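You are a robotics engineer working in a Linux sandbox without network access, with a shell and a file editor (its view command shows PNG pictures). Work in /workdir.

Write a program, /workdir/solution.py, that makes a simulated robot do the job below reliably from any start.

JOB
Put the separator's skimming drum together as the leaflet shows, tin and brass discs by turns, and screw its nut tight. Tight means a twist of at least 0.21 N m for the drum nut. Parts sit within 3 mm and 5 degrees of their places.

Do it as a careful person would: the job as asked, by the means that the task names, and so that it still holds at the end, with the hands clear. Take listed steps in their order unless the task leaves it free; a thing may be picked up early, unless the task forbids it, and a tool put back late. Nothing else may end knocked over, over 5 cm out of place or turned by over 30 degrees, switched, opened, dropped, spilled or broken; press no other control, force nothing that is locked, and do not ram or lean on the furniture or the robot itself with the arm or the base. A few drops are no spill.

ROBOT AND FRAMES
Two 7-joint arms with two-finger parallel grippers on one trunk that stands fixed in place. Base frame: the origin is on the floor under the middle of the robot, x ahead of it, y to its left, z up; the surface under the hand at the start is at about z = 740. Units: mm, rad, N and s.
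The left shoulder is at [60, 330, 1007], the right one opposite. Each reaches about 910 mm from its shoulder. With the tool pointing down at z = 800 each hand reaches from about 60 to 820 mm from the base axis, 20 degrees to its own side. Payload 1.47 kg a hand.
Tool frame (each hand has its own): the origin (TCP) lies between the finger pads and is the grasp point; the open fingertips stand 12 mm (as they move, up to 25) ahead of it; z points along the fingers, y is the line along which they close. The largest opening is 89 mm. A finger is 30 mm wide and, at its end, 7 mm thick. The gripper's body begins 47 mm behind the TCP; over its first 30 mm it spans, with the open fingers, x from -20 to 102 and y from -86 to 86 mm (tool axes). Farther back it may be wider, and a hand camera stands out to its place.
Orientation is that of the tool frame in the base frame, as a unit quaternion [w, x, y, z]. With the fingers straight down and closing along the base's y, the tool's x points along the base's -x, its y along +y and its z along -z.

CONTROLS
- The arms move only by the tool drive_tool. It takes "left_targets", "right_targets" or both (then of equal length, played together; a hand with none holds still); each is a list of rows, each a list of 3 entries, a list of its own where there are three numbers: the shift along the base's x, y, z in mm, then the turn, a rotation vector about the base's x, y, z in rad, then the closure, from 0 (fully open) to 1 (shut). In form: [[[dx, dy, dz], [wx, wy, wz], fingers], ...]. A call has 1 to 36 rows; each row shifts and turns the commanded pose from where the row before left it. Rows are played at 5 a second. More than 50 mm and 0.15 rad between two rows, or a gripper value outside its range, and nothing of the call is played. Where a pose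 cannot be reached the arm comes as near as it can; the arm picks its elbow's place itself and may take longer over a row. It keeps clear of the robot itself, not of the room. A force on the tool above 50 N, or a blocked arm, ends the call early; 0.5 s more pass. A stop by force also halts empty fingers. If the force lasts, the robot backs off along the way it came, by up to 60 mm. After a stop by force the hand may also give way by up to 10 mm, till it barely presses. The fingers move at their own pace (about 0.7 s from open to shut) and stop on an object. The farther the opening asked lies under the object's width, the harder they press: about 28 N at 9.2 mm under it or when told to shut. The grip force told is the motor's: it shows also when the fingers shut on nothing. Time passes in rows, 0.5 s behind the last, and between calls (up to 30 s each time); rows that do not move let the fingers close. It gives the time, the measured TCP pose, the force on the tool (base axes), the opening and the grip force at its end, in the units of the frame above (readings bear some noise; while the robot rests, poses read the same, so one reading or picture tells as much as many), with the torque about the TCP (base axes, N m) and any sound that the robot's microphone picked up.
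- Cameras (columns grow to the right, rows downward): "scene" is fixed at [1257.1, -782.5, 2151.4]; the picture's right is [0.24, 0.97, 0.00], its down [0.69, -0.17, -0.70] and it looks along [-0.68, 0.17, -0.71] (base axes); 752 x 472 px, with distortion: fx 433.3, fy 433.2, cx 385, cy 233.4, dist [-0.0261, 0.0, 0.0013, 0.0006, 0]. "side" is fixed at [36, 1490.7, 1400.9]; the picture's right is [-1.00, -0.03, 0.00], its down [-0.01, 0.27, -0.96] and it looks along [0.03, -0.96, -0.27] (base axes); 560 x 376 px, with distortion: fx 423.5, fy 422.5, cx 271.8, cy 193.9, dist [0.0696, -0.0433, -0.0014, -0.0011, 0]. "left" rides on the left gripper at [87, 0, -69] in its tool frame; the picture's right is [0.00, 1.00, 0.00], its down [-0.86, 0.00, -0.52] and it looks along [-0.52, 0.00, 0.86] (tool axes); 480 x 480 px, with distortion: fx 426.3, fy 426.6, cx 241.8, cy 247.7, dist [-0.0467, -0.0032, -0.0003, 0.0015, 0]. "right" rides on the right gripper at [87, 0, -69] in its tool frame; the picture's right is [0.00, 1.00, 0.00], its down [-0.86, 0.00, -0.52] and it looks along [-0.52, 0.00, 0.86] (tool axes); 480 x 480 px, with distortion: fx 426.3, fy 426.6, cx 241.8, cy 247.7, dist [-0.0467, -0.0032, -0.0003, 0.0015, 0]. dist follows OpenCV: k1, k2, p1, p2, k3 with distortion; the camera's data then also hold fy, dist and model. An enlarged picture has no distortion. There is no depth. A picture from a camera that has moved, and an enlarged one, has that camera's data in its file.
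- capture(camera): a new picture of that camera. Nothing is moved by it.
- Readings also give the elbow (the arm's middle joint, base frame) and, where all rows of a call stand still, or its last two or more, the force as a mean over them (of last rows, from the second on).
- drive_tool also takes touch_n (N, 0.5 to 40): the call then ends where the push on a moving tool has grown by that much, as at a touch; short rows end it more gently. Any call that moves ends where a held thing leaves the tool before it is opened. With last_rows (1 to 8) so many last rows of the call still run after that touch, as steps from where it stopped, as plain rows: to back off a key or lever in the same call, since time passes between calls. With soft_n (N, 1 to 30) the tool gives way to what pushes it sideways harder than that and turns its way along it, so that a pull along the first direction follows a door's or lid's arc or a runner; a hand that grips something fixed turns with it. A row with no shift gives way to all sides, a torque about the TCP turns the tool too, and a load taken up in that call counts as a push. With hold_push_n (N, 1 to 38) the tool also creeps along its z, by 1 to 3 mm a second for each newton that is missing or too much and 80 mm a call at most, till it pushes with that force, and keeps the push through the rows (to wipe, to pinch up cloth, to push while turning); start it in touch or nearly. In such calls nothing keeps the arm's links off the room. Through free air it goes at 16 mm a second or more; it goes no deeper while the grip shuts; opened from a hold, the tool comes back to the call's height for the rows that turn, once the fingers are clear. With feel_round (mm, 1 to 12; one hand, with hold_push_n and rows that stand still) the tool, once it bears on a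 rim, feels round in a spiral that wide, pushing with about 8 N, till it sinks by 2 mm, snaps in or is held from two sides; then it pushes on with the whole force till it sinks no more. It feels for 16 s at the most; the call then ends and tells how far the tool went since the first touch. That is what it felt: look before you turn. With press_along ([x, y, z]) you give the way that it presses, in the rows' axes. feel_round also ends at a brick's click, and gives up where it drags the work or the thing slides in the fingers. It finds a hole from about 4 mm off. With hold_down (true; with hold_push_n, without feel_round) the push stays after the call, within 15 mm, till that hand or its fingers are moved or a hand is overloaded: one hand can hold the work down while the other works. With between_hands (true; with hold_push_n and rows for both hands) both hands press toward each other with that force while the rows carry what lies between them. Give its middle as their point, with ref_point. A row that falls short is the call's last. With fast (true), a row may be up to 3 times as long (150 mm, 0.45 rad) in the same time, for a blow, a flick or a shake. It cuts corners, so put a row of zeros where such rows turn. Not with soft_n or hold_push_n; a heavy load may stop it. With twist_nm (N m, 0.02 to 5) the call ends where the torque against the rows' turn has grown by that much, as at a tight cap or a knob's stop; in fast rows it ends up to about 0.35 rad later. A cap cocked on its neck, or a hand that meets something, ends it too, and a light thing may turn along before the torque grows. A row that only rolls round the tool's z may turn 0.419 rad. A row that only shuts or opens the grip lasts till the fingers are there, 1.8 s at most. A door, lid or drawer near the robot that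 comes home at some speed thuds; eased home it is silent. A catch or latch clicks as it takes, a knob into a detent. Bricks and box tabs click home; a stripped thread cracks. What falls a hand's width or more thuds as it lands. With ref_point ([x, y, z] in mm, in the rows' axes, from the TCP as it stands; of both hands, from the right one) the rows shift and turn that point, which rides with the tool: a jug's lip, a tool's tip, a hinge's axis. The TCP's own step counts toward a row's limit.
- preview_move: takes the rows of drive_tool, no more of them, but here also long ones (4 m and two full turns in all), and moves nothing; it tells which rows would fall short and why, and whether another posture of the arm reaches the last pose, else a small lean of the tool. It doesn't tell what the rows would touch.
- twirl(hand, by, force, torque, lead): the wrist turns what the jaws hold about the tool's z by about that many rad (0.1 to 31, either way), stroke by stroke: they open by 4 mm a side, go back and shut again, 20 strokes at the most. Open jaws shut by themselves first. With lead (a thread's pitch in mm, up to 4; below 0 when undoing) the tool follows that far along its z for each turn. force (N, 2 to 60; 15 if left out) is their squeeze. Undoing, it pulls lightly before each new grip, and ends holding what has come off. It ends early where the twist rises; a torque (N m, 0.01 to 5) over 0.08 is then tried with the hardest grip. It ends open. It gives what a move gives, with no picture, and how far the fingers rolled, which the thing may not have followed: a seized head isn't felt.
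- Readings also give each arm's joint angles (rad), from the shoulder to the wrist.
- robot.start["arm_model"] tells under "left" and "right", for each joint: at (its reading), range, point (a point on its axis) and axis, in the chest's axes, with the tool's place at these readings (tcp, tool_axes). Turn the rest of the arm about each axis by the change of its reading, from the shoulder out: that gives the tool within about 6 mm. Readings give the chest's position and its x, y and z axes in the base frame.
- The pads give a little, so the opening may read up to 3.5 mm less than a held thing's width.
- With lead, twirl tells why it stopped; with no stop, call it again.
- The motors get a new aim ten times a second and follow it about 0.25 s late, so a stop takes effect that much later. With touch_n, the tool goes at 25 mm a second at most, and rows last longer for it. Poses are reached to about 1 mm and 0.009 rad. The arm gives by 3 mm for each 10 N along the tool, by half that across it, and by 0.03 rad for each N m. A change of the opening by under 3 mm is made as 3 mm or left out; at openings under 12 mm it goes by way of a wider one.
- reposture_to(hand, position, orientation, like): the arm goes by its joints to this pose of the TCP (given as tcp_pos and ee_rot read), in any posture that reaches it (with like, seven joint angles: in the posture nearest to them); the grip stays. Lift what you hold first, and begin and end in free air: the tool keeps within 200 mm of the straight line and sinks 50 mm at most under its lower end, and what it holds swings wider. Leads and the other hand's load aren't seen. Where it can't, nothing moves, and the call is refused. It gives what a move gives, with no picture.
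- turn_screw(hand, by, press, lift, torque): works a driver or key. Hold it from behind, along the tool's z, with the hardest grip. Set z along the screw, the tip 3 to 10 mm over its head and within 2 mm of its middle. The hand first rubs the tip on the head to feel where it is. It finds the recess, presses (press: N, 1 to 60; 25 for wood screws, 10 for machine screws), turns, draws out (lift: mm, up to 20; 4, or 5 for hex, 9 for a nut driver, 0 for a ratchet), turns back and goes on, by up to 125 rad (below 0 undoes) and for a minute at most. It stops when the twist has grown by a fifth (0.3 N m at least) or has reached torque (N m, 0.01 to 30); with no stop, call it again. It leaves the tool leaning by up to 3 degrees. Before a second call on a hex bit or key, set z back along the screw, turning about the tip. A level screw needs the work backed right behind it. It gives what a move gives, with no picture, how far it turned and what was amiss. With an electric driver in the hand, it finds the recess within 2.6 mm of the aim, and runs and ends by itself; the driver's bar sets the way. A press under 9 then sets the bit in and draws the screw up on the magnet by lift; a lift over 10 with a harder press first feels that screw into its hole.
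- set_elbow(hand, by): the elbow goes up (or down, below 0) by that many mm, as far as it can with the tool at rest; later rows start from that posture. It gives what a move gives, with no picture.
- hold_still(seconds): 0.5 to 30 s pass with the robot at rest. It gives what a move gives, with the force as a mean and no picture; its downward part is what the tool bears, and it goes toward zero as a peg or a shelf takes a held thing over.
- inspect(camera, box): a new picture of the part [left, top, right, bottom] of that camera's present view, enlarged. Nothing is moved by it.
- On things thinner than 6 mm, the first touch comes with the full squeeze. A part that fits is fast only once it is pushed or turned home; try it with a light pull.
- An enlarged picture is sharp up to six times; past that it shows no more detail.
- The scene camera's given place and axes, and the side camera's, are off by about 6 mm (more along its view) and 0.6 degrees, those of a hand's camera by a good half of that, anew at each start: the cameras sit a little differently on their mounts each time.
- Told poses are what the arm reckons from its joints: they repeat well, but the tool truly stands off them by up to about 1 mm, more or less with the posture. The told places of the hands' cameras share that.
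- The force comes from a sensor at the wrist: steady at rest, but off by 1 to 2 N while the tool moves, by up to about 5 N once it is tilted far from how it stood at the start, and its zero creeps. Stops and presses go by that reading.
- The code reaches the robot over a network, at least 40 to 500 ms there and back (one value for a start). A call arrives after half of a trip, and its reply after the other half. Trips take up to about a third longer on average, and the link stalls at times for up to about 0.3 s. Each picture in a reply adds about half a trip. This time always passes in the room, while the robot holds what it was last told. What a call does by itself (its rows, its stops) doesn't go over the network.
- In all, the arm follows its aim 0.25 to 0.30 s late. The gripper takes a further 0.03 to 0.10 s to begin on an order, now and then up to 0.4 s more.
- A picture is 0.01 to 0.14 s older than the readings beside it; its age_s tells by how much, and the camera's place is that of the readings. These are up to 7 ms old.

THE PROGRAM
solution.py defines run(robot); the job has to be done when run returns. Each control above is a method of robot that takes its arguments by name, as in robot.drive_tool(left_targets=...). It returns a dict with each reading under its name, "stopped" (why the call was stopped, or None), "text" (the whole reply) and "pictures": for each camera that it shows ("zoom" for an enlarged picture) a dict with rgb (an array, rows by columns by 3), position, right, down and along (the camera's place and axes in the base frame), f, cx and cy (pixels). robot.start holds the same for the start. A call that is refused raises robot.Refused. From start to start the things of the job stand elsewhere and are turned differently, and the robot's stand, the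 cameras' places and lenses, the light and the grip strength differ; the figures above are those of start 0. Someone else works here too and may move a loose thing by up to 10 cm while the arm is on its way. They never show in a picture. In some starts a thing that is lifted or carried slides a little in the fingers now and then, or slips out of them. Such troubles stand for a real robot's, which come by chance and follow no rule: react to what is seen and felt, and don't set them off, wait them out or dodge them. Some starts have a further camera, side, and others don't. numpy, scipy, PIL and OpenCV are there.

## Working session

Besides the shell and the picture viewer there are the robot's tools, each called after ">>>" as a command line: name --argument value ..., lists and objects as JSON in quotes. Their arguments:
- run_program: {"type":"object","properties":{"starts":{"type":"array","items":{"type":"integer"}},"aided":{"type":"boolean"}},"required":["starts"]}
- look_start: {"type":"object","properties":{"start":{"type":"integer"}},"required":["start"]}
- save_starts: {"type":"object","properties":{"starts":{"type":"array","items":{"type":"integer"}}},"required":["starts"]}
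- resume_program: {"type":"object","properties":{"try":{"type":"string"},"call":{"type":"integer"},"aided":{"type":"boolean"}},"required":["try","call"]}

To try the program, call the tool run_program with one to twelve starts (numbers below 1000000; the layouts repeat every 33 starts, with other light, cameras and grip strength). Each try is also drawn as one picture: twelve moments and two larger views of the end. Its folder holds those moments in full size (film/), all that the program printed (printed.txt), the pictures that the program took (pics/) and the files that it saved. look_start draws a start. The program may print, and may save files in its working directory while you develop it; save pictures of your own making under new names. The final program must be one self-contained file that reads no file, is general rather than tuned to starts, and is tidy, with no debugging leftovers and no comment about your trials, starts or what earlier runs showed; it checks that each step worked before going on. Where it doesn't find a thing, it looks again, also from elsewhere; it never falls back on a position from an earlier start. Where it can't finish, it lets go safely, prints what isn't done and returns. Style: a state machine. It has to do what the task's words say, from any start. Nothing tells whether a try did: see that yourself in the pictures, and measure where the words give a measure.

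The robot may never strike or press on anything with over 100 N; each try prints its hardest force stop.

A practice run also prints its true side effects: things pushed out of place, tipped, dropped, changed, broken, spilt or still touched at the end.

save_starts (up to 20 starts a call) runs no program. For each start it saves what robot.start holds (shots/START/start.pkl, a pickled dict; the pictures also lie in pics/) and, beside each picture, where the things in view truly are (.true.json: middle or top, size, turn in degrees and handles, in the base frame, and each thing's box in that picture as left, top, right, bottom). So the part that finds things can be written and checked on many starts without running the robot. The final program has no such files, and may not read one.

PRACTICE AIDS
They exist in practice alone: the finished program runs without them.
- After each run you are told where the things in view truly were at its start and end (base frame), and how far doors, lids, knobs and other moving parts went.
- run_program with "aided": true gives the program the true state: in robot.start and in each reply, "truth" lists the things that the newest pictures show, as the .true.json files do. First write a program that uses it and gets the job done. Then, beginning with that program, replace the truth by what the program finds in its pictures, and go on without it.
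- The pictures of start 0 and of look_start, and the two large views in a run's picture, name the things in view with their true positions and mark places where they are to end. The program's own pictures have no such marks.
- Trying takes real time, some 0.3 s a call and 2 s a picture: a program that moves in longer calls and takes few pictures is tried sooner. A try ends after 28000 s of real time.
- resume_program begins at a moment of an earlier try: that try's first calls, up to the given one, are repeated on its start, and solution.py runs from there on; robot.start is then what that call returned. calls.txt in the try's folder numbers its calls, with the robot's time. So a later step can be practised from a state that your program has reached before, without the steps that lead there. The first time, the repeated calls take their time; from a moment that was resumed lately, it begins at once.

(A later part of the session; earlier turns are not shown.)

View /workdir/view/m.png

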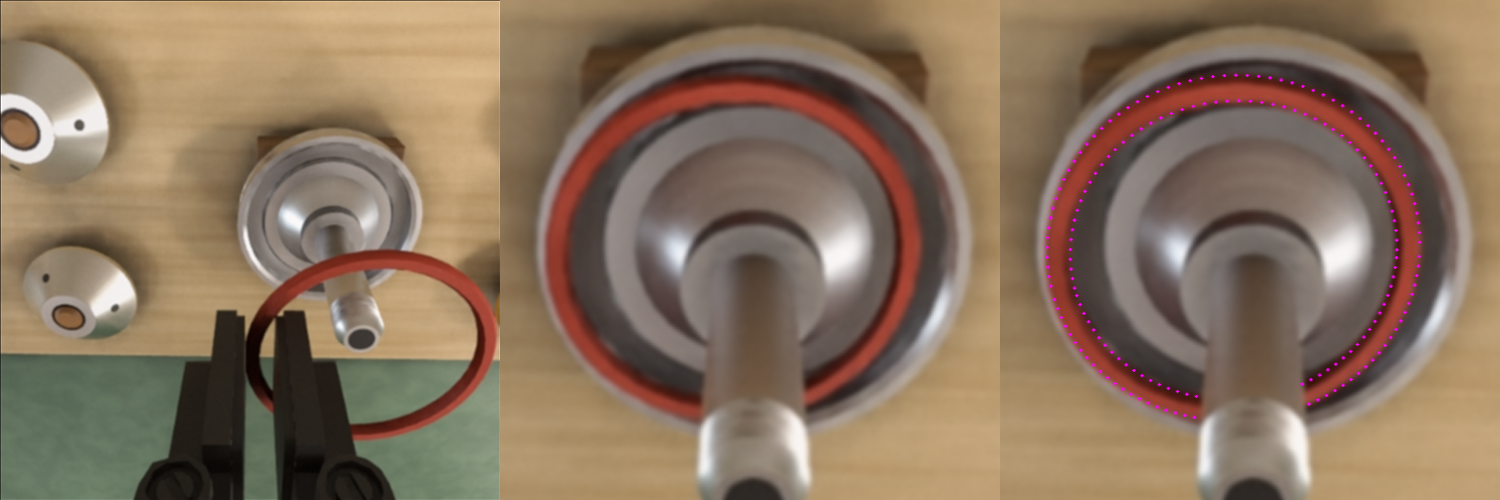

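```bash
cd /workdir && wc -l src/*.py devhook.py dev.py && cat src/10_motion.py src/20_vision.py
```

```text
  133 src/10_motion.py
  239 src/20_vision.py
   35 src/25_shapes.py
   34 src/30_plan.py
  405 src/40_job.py
   57 devhook.py
   25 dev.py
  928 total
import math
from dataclasses import dataclass, field, replace

import cv2
import numpy as np
from scipy.optimize import least_squares
from scipy.spatial.transform import Rotation

UP = np.array([0.0, 0.0, 1.0])
DOWN = np.diag([-1.0, 1.0, -1.0])
FULL_OPENING = 88.9


def turn(vector):
    return Rotation.from_rotvec(vector).as_matrix()


def turn_of(matrix):
    return Rotation.from_matrix(matrix).as_rotvec()


def unit(v):
    return v / np.maximum(np.linalg.norm(v, axis=-1, keepdims=True), 1e-9)


def wrap(angle, period=2 * math.pi):
    return (angle + period / 2) % period - period / 2


def swing(a, b):
    """Rotation vector of the shortest turn from direction a to direction b."""
    return unit(np.cross(a, b)) * math.atan2(np.linalg.norm(np.cross(a, b)), a @ b)


def attitude(yaw, lean=0.0):
    """Tool pointing down, its camera opposite to the heading yaw, its fingers leaning toward that heading."""
    return turn([0, 0, yaw]) @ turn([0, -lean, 0]) @ DOWN


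def fingertip(opening):
    """How far the fingertips stand ahead of the TCP at this opening."""
    return 55 * math.sqrt(1 - ((opening - 88.8) / 110 + 0.6448) ** 2) - 30.04


def hand_boxes(opening):
    """The hand as boxes (low and high corner, tool frame); the first six are the fingers and their links."""
    w, t = opening / 2, fingertip(opening)
    finger = np.array([[[-15, w, t - 62], [15, w + 7, t]], [[-13, w, t - 62], [13, w + 17, t - 21]],
                       [[-11, w, -85], [11, w + 42, t - 45]]])
    rest = [[[-27, -50, -150], [27, 50, -47]], [[30, -14, -115], [102, 14, -64]],
            [[-52, -17, -115], [-20, 17, -79]], [[-45, -45, -260], [45, 45, -150]]]
    return np.concatenate([finger, np.sort(finger * [1, -1, 1], axis=1), rest])


class Arm:
    """One arm: moves to absolute poses and keeps its last joint off its limits."""

    def __init__(self, robot, side):
        self.robot, self.side = robot, side
        self.sign = 1 if side == "left" else -1
        self.reading = robot.start
        model = robot.start["arm_model"][side]
        self.shoulder = np.array(model["point"][0]) + robot.start["chest position"]
        self.closure = 0.0
        camera = robot.start["pictures"][side]
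        axes = Rotation.from_matrix(np.array([camera["right"], camera["down"], camera["along"]]).T).as_matrix()
        self.mount = self.R.T @ (camera["position"] - self.p), self.R.T @ axes

    def call(self, control, **arguments):
        self.reading = getattr(self.robot, control)(**arguments)
        return self.reading

    def read(self, name):
        return np.array(self.reading[f"{self.side}_{name}"], float)

    @property
    def p(self):
        return self.read("tcp_pos")

    @property
    def R(self):
        return Rotation.from_quat(self.read("ee_rot")[[1, 2, 3, 0]]).as_matrix()

    @property
    def opening(self):
        return float(self.read("opening"))

    def look(self):
        picture = self.robot.capture(camera=self.side)["pictures"][self.side]
        return View(picture, self.p, self.R, self.opening, self.mount)

    def wrist(self, p, R):
        """Shoulder-to-wrist distance, first joint and last joint of the elbow-up posture for a pose."""
        z = R[:, 2]
        flange = p - 247 * z - self.shoulder
        heading = unit(flange * [1, 1, 0])
        forearm = heading - 0.45 * UP
        out = unit(forearm - (forearm @ z) * z)
        roll = math.atan2(out @ R[:, 1], out @ R[:, 0]) * self.sign
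        return np.linalg.norm(flange - 76 * out), -self.sign * math.atan2(heading[1], heading[0]), roll

    def can_reach(self, p, R):
        distance, _, roll = self.wrist(p, R)
        return 330 < distance < 641 and abs(roll) < 2.7

    def jump(self, p, R):
        """Go through free air to a pose, taking up the elbow-up posture."""
        distance, first, last = self.wrist(p, R)
        bend = np.interp(distance, [350, 490, 610], [0.0, 0.1, 0.9]), np.interp(distance, [350, 490, 610], [2.4, 1.85, 1.1])
        quaternion = Rotation.from_matrix(R).as_quat()[[3, 0, 1, 2]]
        self.call("reposture_to", hand=self.side, position=list(map(float, p)), orientation=quaternion.tolist(),
                  like=[first, float(bend[0]), 0.0, float(bend[1]), 0.0, 1.15, last])

    def move(self, p=None, R=None, opening=None, step=40.0, rest=0, **guards):
        """Go straight to a pose; gives why the move was stopped, or None."""
        if opening is not None:
            self.closure = float(np.clip(1 - opening / FULL_OPENING, 0, 1))
        p0, R0 = self.p, self.R
        p = p0 if p is None else np.asarray(p, float)
        R = R0 if R is None else R
        tip = swing(R0[:, 2], R[:, 2])
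        roll = turn_of((turn(tip) @ R0).T @ R)[2]
        now = self.read("joint angles")[6]
        end = now + wrap(self.wrist(p, turn(tip) @ R0)[2] - now) - self.sign * roll
        roll += self.sign * 2 * math.pi * round((end - self.wrist(p, R)[2]) / (2 * math.pi))
        n = max(1, math.ceil(np.linalg.norm(p - p0) / step), math.ceil(math.hypot(np.linalg.norm(tip), roll) / 0.14))
        path = [turn(tip * i / n) @ R0 @ turn([0, 0, roll * i / n]) for i in range(n + 1)]
        rows = [[((p - p0) / n).tolist(), turn_of(b @ a.T).tolist(), self.closure] for a, b in zip(path, path[1:])]
        rows += [[[0, 0, 0], [0, 0, 0], self.closure]] * rest
        for i in range(0, len(rows), 36):
            if self.call("drive_tool", **{f"{self.side}_targets": rows[i:i + 36]}, **guards)["stopped"]:
                break
        return self.reading["stopped"]


class Shape:
    """A solid of revolution about z, given by its section: (radius, height) corners, anticlockwise."""

    def __init__(self, *corners):
        self.a = np.array(corners, float)
        self.b = np.roll(self.a, -1, axis=0)
        self.normal = unit(self.b - self.a) @ [[0, -1], [1, 0]]
        self.radius, self.half = self.a[:, 0].max(), self.a[:, 1].max()
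        section = np.concatenate([np.linspace(a, b, 1 + int(math.dist(a, b) / 5), endpoint=False) for a, b in zip(self.a, self.b)])
        self.surface = np.array([(r * math.cos(t), r * math.sin(t), z) for r, z in section
                                 for t in np.linspace(0, 2 * math.pi, 6 + int(r), endpoint=False)])

    def hides(self, points, eye):
        """Which of the points the solid hides from the eye (all in its own frame)."""
        d = unit(eye - points)[:, None]
        o = points[:, None]
        nr, nz = self.normal.T
        c, e = (self.normal * self.a).sum(1) - nz * o[..., 2], nz * d[..., 2]
        qa = nr ** 2 * (d[..., :2] ** 2).sum(-1) - e ** 2 + 1e-12
        qb = nr ** 2 * (o * d)[..., :2].sum(-1) + c * e
        square = qb ** 2 - qa * (nr ** 2 * (o[..., :2] ** 2).sum(-1) - c ** 2)
        hidden = np.zeros(len(points), bool)
        for sign in (-1, 1):
            t = (-qb + sign * np.sqrt(np.maximum(square, 0))) / qa
            hit = o + t[..., None] * d
            section = np.stack([np.hypot(hit[..., 0], hit[..., 1]), hit[..., 2]], -1) - self.a
            share = (section * (self.b - self.a)).sum(-1) / ((self.b - self.a) ** 2).sum(-1)
            on_face = (np.abs((section * self.normal).sum(-1)) < 0.01) & (share >= 0) & (share <= 1)
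            hidden |= (on_face & (t > 0.7)).any(1)
        return hidden

    def outline(self, eye, spacing):
        """Points and directions along the creases and limbs that the eye sees."""
        points, directions = [], []
        bearing, distance = math.atan2(eye[1], eye[0]), math.hypot(eye[0], eye[1])
        for (r, z), end, before, after in zip(self.a, self.b, np.roll(self.normal, 1, axis=0), self.normal):
            if r > 0:
                angle = bearing + np.linspace(0, 2 * math.pi, max(16, int(6.3 * r / spacing)), endpoint=False)
                sight = np.stack([distance * np.cos(angle - bearing) - r, np.full(len(angle), eye[2] - z)], 1)
                faces = sight @ before > 0, sight @ after > 0
                convex = before[0] * after[1] > before[1] * after[0]
                angle = angle[(faces[0] ^ faces[1]) & convex | faces[0] & faces[1] & (before @ after < 0.85)]
                points.append(np.stack([r * np.cos(angle), r * np.sin(angle), z + 0 * angle], 1))
                directions.append(np.stack([-np.sin(angle), np.cos(angle), 0 * angle], 1))
            n = int(math.dist((r, z), end) / spacing)
            if after[0] > 0.1 and n and abs(r - after[1] / after[0] * (eye[2] - z)) < distance:
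                spread = math.acos((r - after[1] / after[0] * (eye[2] - z)) / distance)
                for angle in (bearing - spread, bearing + spread):
                    lift = np.array([[math.cos(angle), math.sin(angle), 0], UP])
                    points.append(((r, z) + np.outer((np.arange(n) + 0.5) / n, end - (r, z))) @ lift)
                    directions.append(np.tile(unit(end - (r, z)) @ lift, (n, 1)))
        points, directions = np.concatenate(points), np.concatenate(directions)
        seen = ~self.hides(points, eye)
        return points[seen], directions[seen]


@dataclass(eq=False)
class Body:
    """A kind of thing at a pose, with how well the pictures bore that pose out (0 to 1)."""

    kind: "Kind"
    p: np.ndarray
    R: np.ndarray = field(default_factory=lambda: np.eye(3))
    quality: float = 0.0

    @property
    def shape(self):
        return self.kind.shape

    @property
    def axis(self):
        return self.R[:, 2]

    @property
    def tilt(self):
        return math.acos(np.clip(self.axis[2], -1, 1))

    def local(self, points):
        return (points - self.p) @ self.R

    def world(self, points):
        return points @ self.R.T + self.p


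class View:
    """A hand camera's picture, undistorted, with the pose and opening of the hand that took it."""

    def __init__(self, picture, p, R, opening, mount):
        self.p, self.R, self.fingers = p, R, hand_boxes(opening)[:6]
        self.set_mount(mount)
        self.K = np.array([[picture["f"], 0, picture["cx"]], [0, picture.get("fy", picture["f"]), picture["cy"]], [0, 0, 1]])
        rgb = picture["rgb"].astype(np.float32)
        self.size = rgb.shape[1::-1]
        maps = cv2.initUndistortRectifyMap(self.K, np.array(picture.get("dist", [0.0] * 5), float), None, self.K, self.size, cv2.CV_32FC1)
        self.rgb = cv2.GaussianBlur(cv2.remap(rgb, *maps, cv2.INTER_CUBIC, borderMode=cv2.BORDER_REPLICATE), (0, 0), 0.7)
        redness = 220 * np.clip((self.rgb[..., 0] - self.rgb[..., 1]) / (self.rgb[..., :2].sum(2) + 30), 0.15, 0.45)
        self.gradients, self.red_gradients = ([cv2.Sobel(image, cv2.CV_32F, 1 - k, k, scale=1 / 8) for k in (0, 1)]
                                              for image in (self.rgb, np.dstack([redness] * 3)))
        self.grain = float(np.median(np.linalg.norm(self.gradients[0], axis=2)))

    def set_mount(self, mount):
        self.eye, self.axes = self.p + self.R @ mount[0], self.R @ mount[1]

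    def project(self, points):
        q = (points - self.eye) @ self.axes @ self.K.T
        return q[..., :2] / np.maximum(q[..., 2:], 1e-3)

    def point_at(self, pixel, height):
        ray = self.axes @ np.linalg.solve(self.K, [pixel[0], pixel[1], 1.0])
        return self.eye + ray * (height - self.eye[2]) / ray[2]

    def at(self, image, pixels):
        flat = np.asarray(pixels, np.float32).reshape(len(pixels), -1, 2)
        return cv2.remap(image, flat, None, cv2.INTER_LINEAR).reshape(pixels.shape[:-1] + image.shape[2:])

    def sees(self, points, others):
        """Which points are in the picture and hidden neither by the fingers nor by the other bodies."""
        pixels = self.project(points)
        seen = ((pixels > 4) & (pixels < np.subtract(self.size, 5))).all(1)
        eye = (self.eye - self.p) @ self.R
        crossings = (self.fingers - eye) / ((points - self.eye) @ self.R + 1e-9)[:, None, None]
        entry, leave = crossings.min(2).max(2), crossings.max(2).min(2)
        seen &= ~((entry < leave) & (entry < 0.98) & (leave > 0)).any(1)
        for other in others:
            off = np.linalg.norm(np.cross(other.p - self.eye, unit(points - self.eye)), axis=1)
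            near = seen & (off < other.shape.radius + other.shape.half)
            if near.any():
                seen[near] = ~other.shape.hides(other.local(points[near]), other.local(self.eye))
        return seen

    def edges(self, body, others):
        """The body's outline as far as it is in sight: world points, pixels and normals in the picture."""
        spacing = 4 * np.linalg.norm(body.p - self.eye) / self.K[0, 0]
        points, directions = body.shape.outline(body.local(self.eye), spacing)
        points, directions = body.world(points), directions @ body.R.T
        seen = self.sees(points, others)
        points, directions = points[seen], directions[seen]
        pixels = self.project(points)
        return points, pixels, unit(self.project(points + 0.1 * directions) - pixels) @ [[0, -1], [1, 0]]

    def contrast(self, pixels, normals, offsets, red):
        """Edges that run across the normals, at offsets along them: their strength (0 to 1) and steepness."""
        line = pixels[:, None] + offsets[:, None] * normals[:, None]
        gx, gy = (self.at(g, line) for g in (self.red_gradients if red else self.gradients))
        nx, ny = normals[:, None, None, 0], normals[:, None, None, 1]
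        across, along = np.linalg.norm(gx * nx + gy * ny, axis=2), np.linalg.norm(gy * nx - gx * ny, axis=2)
        strength = np.maximum(across - along - self.grain, 0)
        return strength / (strength + 4 + 2 * self.grain), across

    def colour(self, body, others=()):
        """The name of the colour that most of the body's visible surface has."""
        points = body.shape.surface[~body.shape.hides(body.shape.surface, body.local(self.eye))]
        points = body.world(points)
        points = points[self.sees(points, others)]
        if len(points) < 10:
            return None
        r, g, b = self.at(self.rgb, self.project(points)).T + 4
        for name, votes in (("red", (g < 0.6 * r) & (b > 0.62 * g)), ("blue", b > 1.45 * r), ("yellow", b < 0.42 * g + 0.02 * r), ("grey", b > 0.74 * g)):
            if votes.mean() > 0.45:
                return name
        return None

    def circles(self, radius, height):
        """Places where a picture from above suggests a level circle of this radius at about this height."""
        gx, gy = self.gradients
        bearing = np.stack([(gx * gx - gy * gy).sum(2), 2 * (gx * gy).sum(2)])
        steep = np.hypot(*bearing) ** 0.5
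        bearing /= (steep + 1e-3) * (steep + 4 + 2 * self.grain)
        r = self.K[0, 0] * radius / (self.eye[2] - height)
        y, x = np.mgrid[-int(r) - 5:int(r) + 6, -int(r) - 5:int(r) + 6]
        ring = np.exp(-((np.hypot(x, y) - r) / (1 + 0.04 * r)) ** 2)
        ring = ring / ring.sum() * np.exp(2j * np.arctan2(y, x))
        votes = sum(cv2.filter2D(f, -1, k, borderType=cv2.BORDER_CONSTANT) for f, k in zip(bearing, (ring.real, ring.imag)))
        peaks = np.argwhere((votes == cv2.dilate(votes, np.ones((int(r), int(r))))) & (votes > 0.08))
        peaks = sorted(peaks, key=lambda peak: -votes[tuple(peak)])[:14]
        return [self.point_at(peak[::-1], height) for peak in peaks]


def fit(body, views, doubt, others=()):
    """Fit a body's pose to the edges in the views. doubt: mm across and along the first view, rad of tilt."""
    sight = turn(swing(UP, unit(body.p - views[0].eye))).T
    doubt = np.array(doubt, float)[[0, 0, 1, 2, 2]] + 1e-6
    start, random = body, np.random.default_rng(0)
    for wide in (True, False, False):
        slopes, strengths, steeps = [], [], []
        offsets = np.arange(-40, 40.1, 1.0) if wide else np.arange(-4, 4.1, 0.5)
        tilts = body.R.T[:2]
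        for view in views:
            points, pixels, normals = view.edges(body, others)
            if len(points):
                moves = [*sight, *(np.cross(w, points - body.p) for w in tilts)]
                slopes.append(np.stack([((view.project(points + m / 100) - pixels) * normals).sum(1) for m in moves], 1) * 100 * doubt)
                strength, steep = view.contrast(pixels, normals, offsets, body.kind.colour == "red")
                strengths.append(strength)
                steeps.append(steep)
        if sum(map(len, slopes)) < 25:
            return replace(body, quality=0.0)
        slopes, strengths, steeps = map(np.concatenate, (slopes, strengths, steeps))
        rows = np.arange(len(slopes))
        if wide:
            steps, quality = np.zeros((20, 5)), 0.0
            for width, blur in ((1.0, 2.5), (0.45, 1.7), (0.2, 1.1), (0.08, 0.6)):
                table = cv2.GaussianBlur(strengths, (0, 1), blur)
                trials = np.concatenate([steps, np.repeat(steps, 60, 0) + width * random.standard_normal((1200, 5))])
                index = np.clip(np.rint(trials @ slopes.T + 40).astype(int), 0, 80)
                steps = trials[np.argsort(0.002 * (trials ** 2).sum(1) - table[rows, index].mean(1))[:20]]
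            step = steps[0]
        else:
            peaks = (steeps[:, 1:-1] >= steeps[:, :-2]) & (steeps[:, 1:-1] > steeps[:, 2:])
            best = np.argmax(peaks * strengths[:, 1:-1] * np.exp(-(offsets[1:-1] / 2.5) ** 2), 1)
            low, mid, high = (steeps[rows, best + k] for k in range(3))
            found = offsets[best + 1] + 0.25 * np.clip((high - low) / np.maximum(2 * mid - low - high, 1e-6), -1, 1)
            weight = strengths[rows, best + 1] * peaks[rows, best]
            gone = np.r_[sight @ (body.p - start.p), tilts @ swing(start.axis, body.axis)] / doubt
            step = np.zeros(5)
            for tolerance in (2.0, 1.0, 0.7, 0.7):
                w = weight / (1 + ((found - slopes @ step) / tolerance) ** 2) ** 2
                step = np.linalg.solve((slopes.T * w) @ slopes + np.eye(5), (slopes.T * w) @ found - gone)
            quality = float(np.mean((weight > 0.2) & (np.abs(found - slopes @ step) < 1.0)))
        step = step * doubt
        body = replace(body, p=body.p + step[:3] @ sight, R=turn(step[3:] @ tilts) @ body.R, quality=quality)
    return body


def dot_bearing(body, view, others=()):
    """Where a disc's three dots stand round its axis, from its own x (modulo a third of a turn), or None."""
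    angles = np.arange(360) * math.pi / 180
    rings = [np.stack([r * np.cos(angles), r * np.sin(angles), np.full(360, 30.8 - 1.04 * r - body.shape.half)], 1)
             for r in (14.8, 19.0, 23.2)]
    inner, middle, outer = (np.log(view.at(view.rgb, view.project(body.world(ring))).sum(1) + 20) for ring in rings)
    seen = view.sees(body.world(rings[1]), others) & ~body.shape.hides(rings[1], body.local(view.eye))
    around = np.min([inner, outer, np.roll(middle, 12), np.roll(middle, -12)], axis=0)
    darkness = (np.maximum(around - middle, 0) * seen).reshape(3, 120).sum(0)
    darkness = np.convolve(np.tile(darkness, 3), np.ones(9) / 9, "same")[120:240]
    if darkness.max() < 0.12:
        return None
    return float(np.angle((darkness > 0.6 * darkness.max()) * darkness @ np.exp(3j * angles[:120])) / 3)
```

```bash
cd /workdir && cat src/25_shapes.py src/30_plan.py
```

```text
@dataclass(eq=False)
class Kind:
    name: str
    colour: str
    shape: Shape
    rim: tuple = (0, 0)      # radius and height of the circle by which it is spotted from above
    band: float = 0.0        # height at which the fingers take it
    width: float = 0.0       # opening of the fingers on it
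    depth: float = 0.0       # how far the fingertips go past that height where there is room


CONE = Shape((7.6, 6.5), (11.5, 6.5), (25.5, -9), (27.1, -9), (27.1, -6.4), (12.3, 9), (7.6, 9))
RING = Kind("sealing ring", "red", Shape(*[(30.5 + 2 * math.cos(a), 2 * math.sin(a)) for a in np.arange(16) * math.pi / 8]),
            (30.5, 0), 0, 8.4, 2)
TIN = Kind("tin disc", "grey", CONE, (27, -7), -7.7, 54, 6)
BRASS = replace(TIN, name="brass disc", colour="yellow")
DIVIDER = Kind("dividing disc", "blue", Shape((7.6, 2.5), (11.5, 2.5), (25.5, -13), (27.1, -13), (27.1, -10.4), (12.3, 5),
                                              (10.7, 5), (10.7, 13), (7.8, 13)), (27, -11), -11.7, 54, 6)
HOOD = Kind("drum hood", "grey", Shape((7.6, 21), (14, 21), (31, 4), (31, -29), (32.5, -29), (32.5, 4.8), (15, 21.8),
                                       (15, 28.4), (14.5, 29), (7.6, 29)), (32.5, 5), -6, 65, 10)
NUT = Kind("drum nut", "yellow", Shape((7.3, -6.5), (14.7, -6.5), (14.7, 6.5), (7.3, 6.5)), (14.7, 6), 0, 29.5, 5)
FOOT = Kind("drum foot", "grey", Shape((0, -32.4), (36.8, -32.4), (37.5, -30), (37.5, -20.7), (35.3, -20.7), (33.8, -22.2),
                                       (33.8, -27.5), (27.5, -27.5), (26.3, -25), (21, -25), (12, -15.5), (12, -9.5), (7, -9.5),
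                                       (7, 42.5), (4.9, 47.5), (3.8, 47.5), (0, 44)), (37.5, -21))
PEG = Kind("peg", "wood", Shape((0, -17), (10.5, -17), (10.5, 12), (6.3, 12), (6.3, 15), (4.2, 17), (0, 17)))
DISCS = (TIN, BRASS, DIVIDER)

# The leaflet's order, and the height of each part's middle over the middle of the foot.
STEPS = [(RING, -25.7), *[((TIN, BRASS)[i % 2], -13.7 + 3.85 * i) for i in range(7)], (DIVIDER, 17.2), (HOOD, 5.3), (NUT, 50.0)]
NUT_HOME = 41.0
SPINDLE_TOP = 47.5
BOARD = -48.0
TIGHT = 0.32


def clearance(p, R, opening, points):
    """Least distance from the hand at a pose to the points, below 0 inside it."""
    boxes = hand_boxes(opening)
    q = ((points - p) @ R)[:, None]
    gap = np.maximum(boxes[:, 0] - q, q - boxes[:, 1])
    return float((np.linalg.norm(np.maximum(gap, 0), axis=2) + np.minimum(gap.max(2), 0)).min(initial=100))


def corners(p, R, opening):
    boxes = hand_boxes(opening)
    picks = [(i, j, k) for i in (0, 1) for j in (0, 1) for k in (0, 1)]
    return np.concatenate([boxes[:, pick, (0, 1, 2)] for pick in picks]) @ R.T + p


def grip_point(body, R, floor, wall):
    """Where the TCP must be for the fingers to take the body with the hand turned as R."""
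    kind = body.kind
    pinch = body.world(kind.band * UP) + wall * 28.3 * R[:, 1]
    low_side = -R[:, 0] * np.sign(R[2, 0])
    aside = min(7.0, 40 * abs(R[2, 0]))
    ends = pinch + (15 - aside) * low_side
    room = (ends[2] - abs(R[2, 1]) * (kind.width / 2 + 7) - floor) / max(-R[2, 2], 0.3)
    return pinch - aside * low_side + (min(kind.depth, room) - fingertip(kind.width)) * R[:, 2]


@dataclass
class Grasp:
    arm: Arm
    p: np.ndarray
    R: np.ndarray
    wall: int      # for the ring, the side of it that the fingers pinch; 0 for a grip across the part
    opening: float
```

```bash
cd /workdir && cat src/40_job.py devhook.py
```

```text
class Job:
    """The state machine. Each state is a method that gives the next one."""

    def __init__(self, robot):
        self.robot = robot
        self.arms = [Arm(robot, "left"), Arm(robot, "right")]
        self.arm = None            # the arm that is over the board
        self.foot = None
        self.loose = []            # parts that lie about
        self.pegs = []             # places of the pegs, from the foot
        self.dots = 0.0            # heading of the discs' dots
        self.step = 0
        self.tries = 0
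        self.part = self.grasp = self.held = None

    # What is known of the scene

    @property
    def kind(self):
        return STEPS[self.step][0]

    @property
    def top(self):
        return self.foot.p + SPINDLE_TOP * UP

    @property
    def board(self):
        return self.foot.p[2] + BOARD

    def stack(self):
        return [Body(kind, self.foot.p + height * UP) for kind, height in STEPS[:self.step]]

    def bodies(self, but=None):
        return [b for b in (self.foot, *self.stack(), *self.loose, *(Body(PEG, self.foot.p + p) for p in self.pegs)) if b is not but]

    def room(self, p, R, opening, points):
        """The hand's clearance from the points and from the leaflet that leans behind the board."""
        tips = corners(p, R, opening)
        leaflet = ((tips[:, 2] - self.board + 12) - (tips[:, 0] - self.foot.p[0] - 180)).min() / math.sqrt(2)
        return min(clearance(p, R, opening, points[np.linalg.norm(points - p, axis=1) < 190]), leaflet + 5)

    # Moving about

    def use(self, arm):
        """Make way for one arm over the board."""
        if self.arm not in (None, arm):
            self.park(self.arm)
        self.arm = arm

    def rise(self, arm):
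        if self.foot is not None and arm.p[2] < self.top[2] + 40:
            arm.move([*arm.p[:2], self.top[2] + 45])

    def park(self, arm):
        self.rise(arm)
        place, R = arm.shoulder + [490, arm.sign * 70, -10], attitude(math.pi)
        if self.foot is not None:
            arm.move(place, R)
        if self.foot is None or abs(arm.read("joint angles")[2]) > 0.9 or np.linalg.norm(arm.p - place) > 10:
            arm.jump(place, R)

    def travel(self, p, R, **how):
        """Bring the working arm to a pose, passing over the spindle."""
        arm = self.arm
        if self.foot is not None and np.linalg.norm((p - arm.p)[:2]) + 100 * np.linalg.norm(turn_of(R @ arm.R.T)) > 25:
            self.rise(arm)
            if p[2] < self.top[2] + 35:
                arm.move([*p[:2], self.top[2] + 45], R, **how)
        arm.move(p, R, rest=2, **how)
        return np.linalg.norm(arm.p - p) < 5

    def look_down(self, x, y, height):
        """A picture from straight above a spot, by the arm that is nearest to it."""
        arm = min(self.arms, key=lambda a: abs(a.shoulder[1] - y) - 80 * (a is self.arm))
        self.use(arm)
        R = attitude(math.pi, -0.54)
        p = np.array([x, y, height]) - R @ arm.mount[0]
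        for _ in range(20):
            if not arm.can_reach(p, R):
                p[:2] += 15 * unit((arm.shoulder + [560, 0, 0] - p)[:2])
        self.travel(p, R, opening=FULL_OPENING)
        return arm.look()

    # Finding things

    def spot(self, view, kind, height):
        """The upright things of a kind in a picture from above, whose middles are at about this height."""
        radius, rim = kind.rim
        fits = [fit(Body(kind, p - rim * UP), [view], (3, 10, 0.02)) for p in view.circles(radius, height + rim)]
        return [b for b in fits if b.quality > 0.5 and view.colour(b) == kind.colour and abs(b.p[2] - height) < 30]

    def follow(self, body, view, doubt, others=()):
        """The body's pose in a new picture, or None if it is not there."""
        found = fit(body, [view], doubt, others)
        if found.quality < 0.5 or view.colour(found, others) != body.kind.colour:
            return None
        if body.kind in DISCS:
            found.R = found.R @ turn((dot_bearing(found, view, others) or 0.0) * UP)
        return found

    def track_foot(self, view, others):
        found = fit(self.foot, [view], (2, 1, 0), [*self.stack(), *others])
        if found.quality > 0.45:
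            self.foot.p[:2] = found.p[:2] + (found.p - view.eye)[:2] * (self.foot.p[2] - found.p[2]) / (found.p - view.eye)[2]
        return found.quality > 0.45

    def calibrate(self, arm):
        """Find how the camera sits on the hand, from views of the foot and a touch on its spindle."""
        self.use(arm)
        views = []
        for height, yaw in ((120, 180), (55, 100), (55, 180), (55, 260)):
            self.travel(self.top + height * UP, attitude(math.radians(yaw)), opening=FULL_OPENING)
            views.append(arm.look())
        marks, mount, foot = np.array([SPINDLE_TOP * UP, FOOT.rim[1] * UP]), arm.mount, self.foot.p.copy()

        def mounted(x):
            return mount[0] + x[:3], mount[1] @ turn(x[3:6])

        def misfit(x, pixels, touched):
            errors = [x[:3] / 4, x[3:6] / 0.007, [(foot[2] + x[8] - touched) / 0.1 if touched else 0]]
            for view, seen in zip(views, pixels):
                view.set_mount(mounted(x))
                errors.append((view.project(foot + x[6:] + marks) - seen).ravel() * 1.5)
            return np.concatenate(errors)

        x, touched = np.zeros(9), None
        for doubt in ((6, 8, 0), (1.5, 1.5, 0), (0.7, 0.7, 0)):
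            if doubt[0] < 1:
                self.travel(self.top + (fingertip(0) + 14) * UP, attitude(math.pi), opening=0)
                stopped = arm.move(arm.p - 34 * UP, step=2, touch_n=2.5)
                touched = arm.p[2] - fingertip(0) - SPINDLE_TOP
                arm.move(arm.p + 35 * UP)
                if not stopped:
                    return False
            fits = [fit(Body(FOOT, foot + x[6:]), [view], doubt) for view in views]
            pixels = [view.project(b.p + marks) for view, b in zip(views, fits)]
            x = least_squares(misfit, x, args=(pixels, touched), loss="soft_l1").x
            error = np.abs(misfit(x, pixels, touched)[7:]).max()
            self.foot = Body(FOOT, foot + x[6:])
            if error > 8:
                return False
        arm.mount = mounted(x)
        return error < 4 and min(b.quality for b in fits) > 0.5

    # The states

    def start(self):
        for arm in self.arms:
            self.park(arm)
        return self.find_foot

    def find_foot(self):
        for x, y in ((660, 30), (660, 230), (660, -200), (500, -100), (500, 150)):
            feet = self.spot(self.look_down(x, y, 1160), FOOT, 800)
            if feet:
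                self.foot = Body(FOOT, max(feet, key=lambda b: b.quality).p)
                if all(self.calibrate(arm) or self.calibrate(arm) for arm in self.arms):
                    return self.survey
        return self.give_up

    def survey(self):
        found = []
        for side in (-140, 140):
            view = self.look_down(self.foot.p[0] + 85, self.foot.p[1] + side, self.board + 400)
            for kind, height in ((RING, 10), (TIN, 23), (BRASS, 23), (DIVIDER, 27), (HOOD, 29), (NUT, 7)):
                found += [b for b in (self.follow(b, view, (1, 2, 0.02)) for b in self.spot(view, kind, self.board + height)) if b]
        self.loose = []
        for body in sorted(found, key=lambda b: -b.quality):
            if all(np.linalg.norm((body.p - b.p)[:2]) > 0.8 * (body.shape.radius + b.shape.radius) for b in (self.foot, *self.loose)):
                self.loose.append(body)
        discs = [b for b in self.loose if b.kind in DISCS]
        if self.step == 0 and discs:
            self.pegs = [np.array([*(b.p - self.foot.p)[:2], BOARD + 17]) for b in discs]
            headings = np.array([math.atan2(b.R[1, 0], b.R[0, 0]) for b in discs])
            self.dots = min(headings, key=lambda h: np.abs(wrap(headings - h, 2 * math.pi / 3)).sum())
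        return self.choose

    def choose(self):
        """Choose the next part and how to take it."""
        self.tries += 1
        if self.tries > 8:
            return self.give_up
        parts = [b for b in self.loose if b.kind is self.kind]
        for self.part in sorted(parts, key=lambda b: np.linalg.norm(b.p - self.foot.p)):
            self.grasp = self.plan(self.part)
            if self.grasp:
                return self.approach
        return self.survey

    def plan(self, body):
        """The best way to take a body such that it can then be put on the spindle."""
        kind = body.kind
        points = np.concatenate([b.world(b.shape.surface) for b in self.bodies(but=body)])
        opening = min(kind.width + (12 if kind is RING else 16), FULL_OPENING)
        upright = turn(swing(UP, body.axis))
        best, least = None, math.inf
        for arm in self.arms:
            far = np.linalg.norm((body.p - arm.shoulder)[:2])
            for lean in (0, -0.12, 0.12, -0.24, 0.24, -0.36, 0.36, -0.48):
                for yaw in np.radians(np.arange(0, 360, 15)):
                    R = upright @ attitude(yaw, lean)
                    for wall in (-1, 1) if kind is RING else (0,):
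                        p = grip_point(body, R, self.board + 1, wall)
                        cost = far / 100 + 10 * abs(lean) + 0.3 * abs(yaw - math.pi)
                        if cost > least or not (arm.can_reach(p, R) and arm.can_reach(p + 70 * UP, R)):
                            continue
                        held = replace(body, p=(body.p - p) @ R, R=R.T @ body.R)
                        if self.fitting_pose(arm, held, R) is None:
                            continue
                        room = self.room(p, R, opening, points)
                        cost += max(0, 14 - room) ** 2 / 25
                        if room > 1 and cost < least:
                            best, least = Grasp(arm, p, R, wall, opening), cost
        return best

    def fitting_pose(self, arm, held, R):
        """The hand's pose with the held part in its place, turned as little as may be from R; None if out of reach."""
        R = turn(swing(R @ held.axis, UP)) @ R
        turns = np.radians(np.arange(-180, 180, 15))
        if held.kind in DISCS:
            dot = R @ held.R[:, 0]
            turns = wrap(self.dots - math.atan2(dot[1], dot[0]) + np.radians([0, 120, 240]))
        for yaw in sorted(turns, key=abs):
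            turned = turn(yaw * UP) @ R
            p = self.foot.p + STEPS[self.step][1] * UP - turned @ held.p
            if all(arm.can_reach(p + [0, 0, z], turned) for z in (0, 90)):
                return p, turned
        return None

    def approach(self):
        """Come down over the part in stages, and see at each that it is still where it was."""
        grasp = self.grasp
        self.use(grasp.arm)
        for height in (max(self.top[2] + 35 - grasp.p[2], 70), self.part.shape.half - self.kind.band + 18):
            self.travel(grasp.p + height * UP, grasp.R, opening=grasp.opening)
            seen = self.follow(self.part, self.arm.look(), (3, 3, 0.03), self.bodies(but=self.part))
            if seen is None:
                return self.survey
            moved = np.linalg.norm(seen.p - self.part.p)
            self.part.p, self.part.R = seen.p, seen.R
            grasp.p = grip_point(self.part, grasp.R, self.board + 1, grasp.wall)
            if moved > (6 if height >= 70 else 2):
                return self.choose
        return self.grip

    def grip(self):
        arm, grasp, kind = self.arm, self.grasp, self.kind
        arm.move([*grasp.p[:2], arm.p[2]], grasp.R)
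        if kind is RING:
            arm.move(grasp.p + 5 * UP, touch_n=4)
            arm.move(grasp.p - 5 * UP, step=1, touch_n=2)
            arm.move(arm.p + 0.4 * UP, opening=0, rest=3)
        else:
            if arm.move(grasp.p, rest=2, touch_n=4) and arm.p[2] > grasp.p[2] + 3:
                arm.move(arm.p + 40 * UP)
                return self.choose
            arm.move(opening=kind.width - 9.5, rest=3)
        if not self.holding():
            arm.move(opening=grasp.opening, rest=2)
            arm.move(arm.p + 40 * UP)
            return self.choose
        self.held = replace(self.part, p=(self.part.p - arm.p) @ arm.R, R=arm.R.T @ self.part.R)
        self.loose.remove(self.part)
        return self.carry

    def holding(self):
        return abs(self.arm.opening - self.kind.width) < 5.5

    def in_hand(self):
        return replace(self.held, p=self.arm.p + self.arm.R @ self.held.p, R=self.arm.R @ self.held.R)

    def check_held(self, view):
        """Measure how the part sits in the fingers; gives how far it has slid, or None if it is not seen there."""
        seen = self.follow(self.in_hand(), view, (2.5, 2.5, 0.07))
        if seen is None:
            return None
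        before, self.held = self.held, replace(seen, p=(seen.p - view.p) @ view.R, R=view.R.T @ seen.R)
        return np.linalg.norm(self.held.p - before.p) + 20 * np.linalg.norm(self.held.axis - before.axis)

    def over_spindle(self, gap):
        """The hand's pose with the held part this far over the spindle."""
        p, R = self.fitting_pose(self.arm, self.held, self.arm.R)
        return p + (SPINDLE_TOP + gap + self.held.shape.half - STEPS[self.step][1]) * UP, R

    def carry(self):
        """Lift the part and bring it beside the spindle's top, where the camera sees both."""
        arm = self.arm
        p, R = self.over_spindle(12)
        arm.move(arm.p + 30 * UP, step=15)
        if self.holding():
            arm.move([*arm.p[:2], p[2]], step=25)
        if self.holding():
            arm.move(p - 40 * unit(R[:, 0] * [1, 1, 0]), R, step=30, rest=2)
        if not self.holding():
            return self.lost
        view = arm.look()
        if self.check_held(view) is None:
            return self.lost
        self.track_foot(view, [self.in_hand()])
        return self.align

    def align(self):
        arm = self.arm
        for _ in range(4):
            p, R = self.over_spindle(6)
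            arm.move(p, R, step=15, rest=2)
            slid = self.check_held(arm.look()) if self.holding() else None
            if slid is None:
                return self.lost
            if slid < 1.0:
                break
        return self.insert

    def insert(self):
        """Lower the part along the spindle, giving way to what is felt sideways."""
        arm, kind = self.arm, self.kind
        p, R = self.fitting_pose(arm, self.held, arm.R)
        points = self.foot.world(FOOT.shape.surface)
        while clearance(p, R, kind.width, points) < 2 and p[2] < arm.p[2]:
            p[2] += 1
        aim = p - 2 * UP * (kind is not RING)
        for _ in range(2):
            if np.abs(aim - arm.p)[:2].max() > 0.6:
                arm.move([*aim[:2], arm.p[2]], R, rest=1)
        free = arm.read("force")
        for _ in range(7):
            arm.move(aim, R, step=4, rest=1, touch_n=5)
            if not self.holding():
                return self.lost
            if arm.p[2] < p[2] + 2.5:
                return self.release
            push = (arm.read("force") - free)[:2]
            if np.linalg.norm(push) > 1:
                aim[:2] += unit(push) * min(0.5 + 0.15 * np.linalg.norm(push), 1.5)
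            arm.move([*aim[:2], arm.p[2] + 1.5], R, rest=1)
        self.tries += 1
        return self.carry if self.tries < 8 else self.give_up

    def release(self):
        arm = self.arm
        arm.move(opening=self.kind.width + (6 if self.kind is RING else 10), rest=2)
        self.held = None
        arm.move([*arm.p[:2], self.top[2] + 45], rest=2)
        return self.check

    def check(self):
        """See that the part sits in its place."""
        arm = self.arm
        if self.kind is RING:
            self.travel(self.top + 45 * UP, arm.R, opening=60)
        view = arm.look()
        place = Body(self.kind, self.foot.p + STEPS[self.step][1] * UP)
        self.track_foot(view, [place])
        place.p[:2] = self.foot.p[:2]
        seen = self.follow(place, view, (1.5, 1.5, 0.04), [self.foot])
        if seen is None or np.linalg.norm(seen.p - place.p) > 2.5 or seen.tilt > 0.08:
            return self.lost
        if self.kind is NUT:
            return self.screw
        self.step, self.tries = self.step + 1, 0
        return self.choose

    def lost(self):
        return self.give_up

    def screw(self):
        """Run the nut down and tighten it, looking between the runs how far it has come."""
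        arm = self.arm
        nut = Body(NUT, self.foot.p + STEPS[-1][1] * UP)
        tight = False
        for _ in range(12):
            self.travel(self.top + 45 * UP, attitude(math.pi), opening=NUT.width + 14)
            view = arm.look()
            self.track_foot(view, [nut])
            nut = self.follow(nut, view, (1.5, 3, 0.03), [self.foot])
            if nut is None:
                return self.lost
            if tight and nut.p[2] < self.foot.p[2] + NUT_HOME + 1.5:
                self.step += 1
                return self.finish
            p = np.array([*self.foot.p[:2], nut.p[2] - 3 + fingertip(NUT.width)])
            arm.move(p + 12 * UP, rest=1)
            arm.move(p, rest=2, touch_n=4)
            stopped = arm.call("twirl", hand=arm.side, by=14, force=15, torque=TIGHT, lead=1.5)["stopped"]
            tight = "torque" in (stopped or "")
            nut.p[2] += arm.p[2] - p[2]
            arm.move(opening=NUT.width + 14, rest=1)
            arm.move([*arm.p[:2], self.top[2] + 45])
        return self.give_up

    def give_up(self):
        print("Not done:", ", ".join(kind.name for kind, _ in STEPS[self.step:]), "and tightening the nut")
        return self.finish

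    def finish(self):
        if self.arm:
            self.park(self.arm)


def run(robot):
    state = Job(robot).start
    while state:
        state = state()


# ---------------- development hook
import pickle, functools, traceback
np.set_printoptions(precision=1,suppress=True,linewidth=200)
_LOG=[]; _TXT=[]; _S={'state':'','truth':[],'t':0,'n':0}
def _say(*a): _TXT.append('%4d %6.1f '%(_S['n'],_S['t'])+' '.join(str(x) for x in a))
def _true(b):
    c=[t for t in _S['truth'] or [] if t['name']==b.kind.name]
    if not c: return ''
    t=min(c,key=lambda t:np.linalg.norm(np.array(t['centre'])-b.p))
    return 'err %s (tilt %s yaw %s)'%(b.p-t['centre'],t['tilt'],t['yaw'])
class _Rec:
    def __init__(s,r): s._r=r; s.start=r.start; s.Refused=r.Refused
    def __getattr__(s,k):
        f=getattr(s._r,k)
        def g(**a):
            o=f(**a); _S['n']+=1; _S['t']=o.get('time_s',_S['t']); _S['last']=o
            if 'truth' in o: _S['truth']=o['truth']
            h=a.get('hand') or ('left' if 'left_targets' in a else 'right')
            snd=[v for kk,v in o.items() if 'sound' in kk or 'heard' in kk]
            if k!='capture' and (o['stopped'] or snd or 'out of reach' in o['text'] or 'touch_n' in a or k=='twirl' or _S['state'] in('grip','carry','insert')):
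                _say('   ',k,h,o[h+'_tcp_pos'],'F',o[h+'_force'],'w',o[h+'_opening'],'gf',o[h+'_grip_force'],(o['stopped'] or '').replace('the force on the tool changed by as much as was asked','TOUCH')[:90].split('; the')[0].replace('stopped in ',''),snd or '','OOR' if 'out of reach' in o['text'] else '')
            return o
        return g
_look=Arm.look
def _look2(s):
    v=_look(s); v.n=len(_LOG)
    _LOG.append(dict(tag=_S['state'],step=_S.get('step'),side=s.side,pic=_S['last']['pictures'][s.side],p=s.p,R=s.R,opening=s.opening,mount=s.mount,truth=_S['last'].get('truth'),t=_S['t'],call=_S['n'],fits=[]))
    return v
Arm.look=_look2
_fit=fit
def fit(body,views,doubt,others=()):
    b=_fit(body,views,doubt,others)
    if doubt[1]<10:
        _LOG[views[0].n]['fits'].append((b.kind.name,body.p.copy(),body.R.copy(),b.p.copy(),b.R.copy(),b.quality,doubt,[(o.kind.name,o.p.copy(),o.R.copy()) for o in others]))
        if _S['state'] not in('survey','find_foot'): _say('  pic',views[0].n,b.kind.name,b.p,'d',b.p-body.p,'tilt %.1f q %.2f'%(math.degrees(b.tilt),b.quality),views[0].colour(b,others),_true(b))
    return b
def run(robot):
    job=Job(_Rec(robot)); state=job.start
    try:
        while state:
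            _S['state']=state.__name__; _S['step']=job.step
            _say(state.__name__.upper(),job.step,'try',job.tries)
            nxt=state(); n=state.__name__
            if n=='find_foot' and job.foot:
                _say('  foot',job.foot.p,_true(job.foot),[a.mount[0] for a in job.arms])
            if n=='survey':
                _say('  loose',[(b.kind.name[:7],b.p.round().astype(int).tolist(),round(b.quality,2),round(math.degrees(b.tilt))) for b in job.loose],'dots %.1f'%math.degrees(job.dots))
            if n=='choose' and job.grasp:
                g=job.grasp; _say('  grasp',g.arm.side,g.p,'z',(g.R[:,2]*100).round(),'x',(g.R[:,0]*100).round(),g.wall)
            if n in('lost','give_up'): print(n,job.step,_S['t'])
            state=nxt
    except Exception:
        _say(traceback.format_exc()); print(traceback.format_exc()[-600:])
    print('step',job.step)
    pickle.dump(_LOG,open('log.pkl','wb')); open('trace.txt','w').write('\n'.join(_TXT)+'\n')
```

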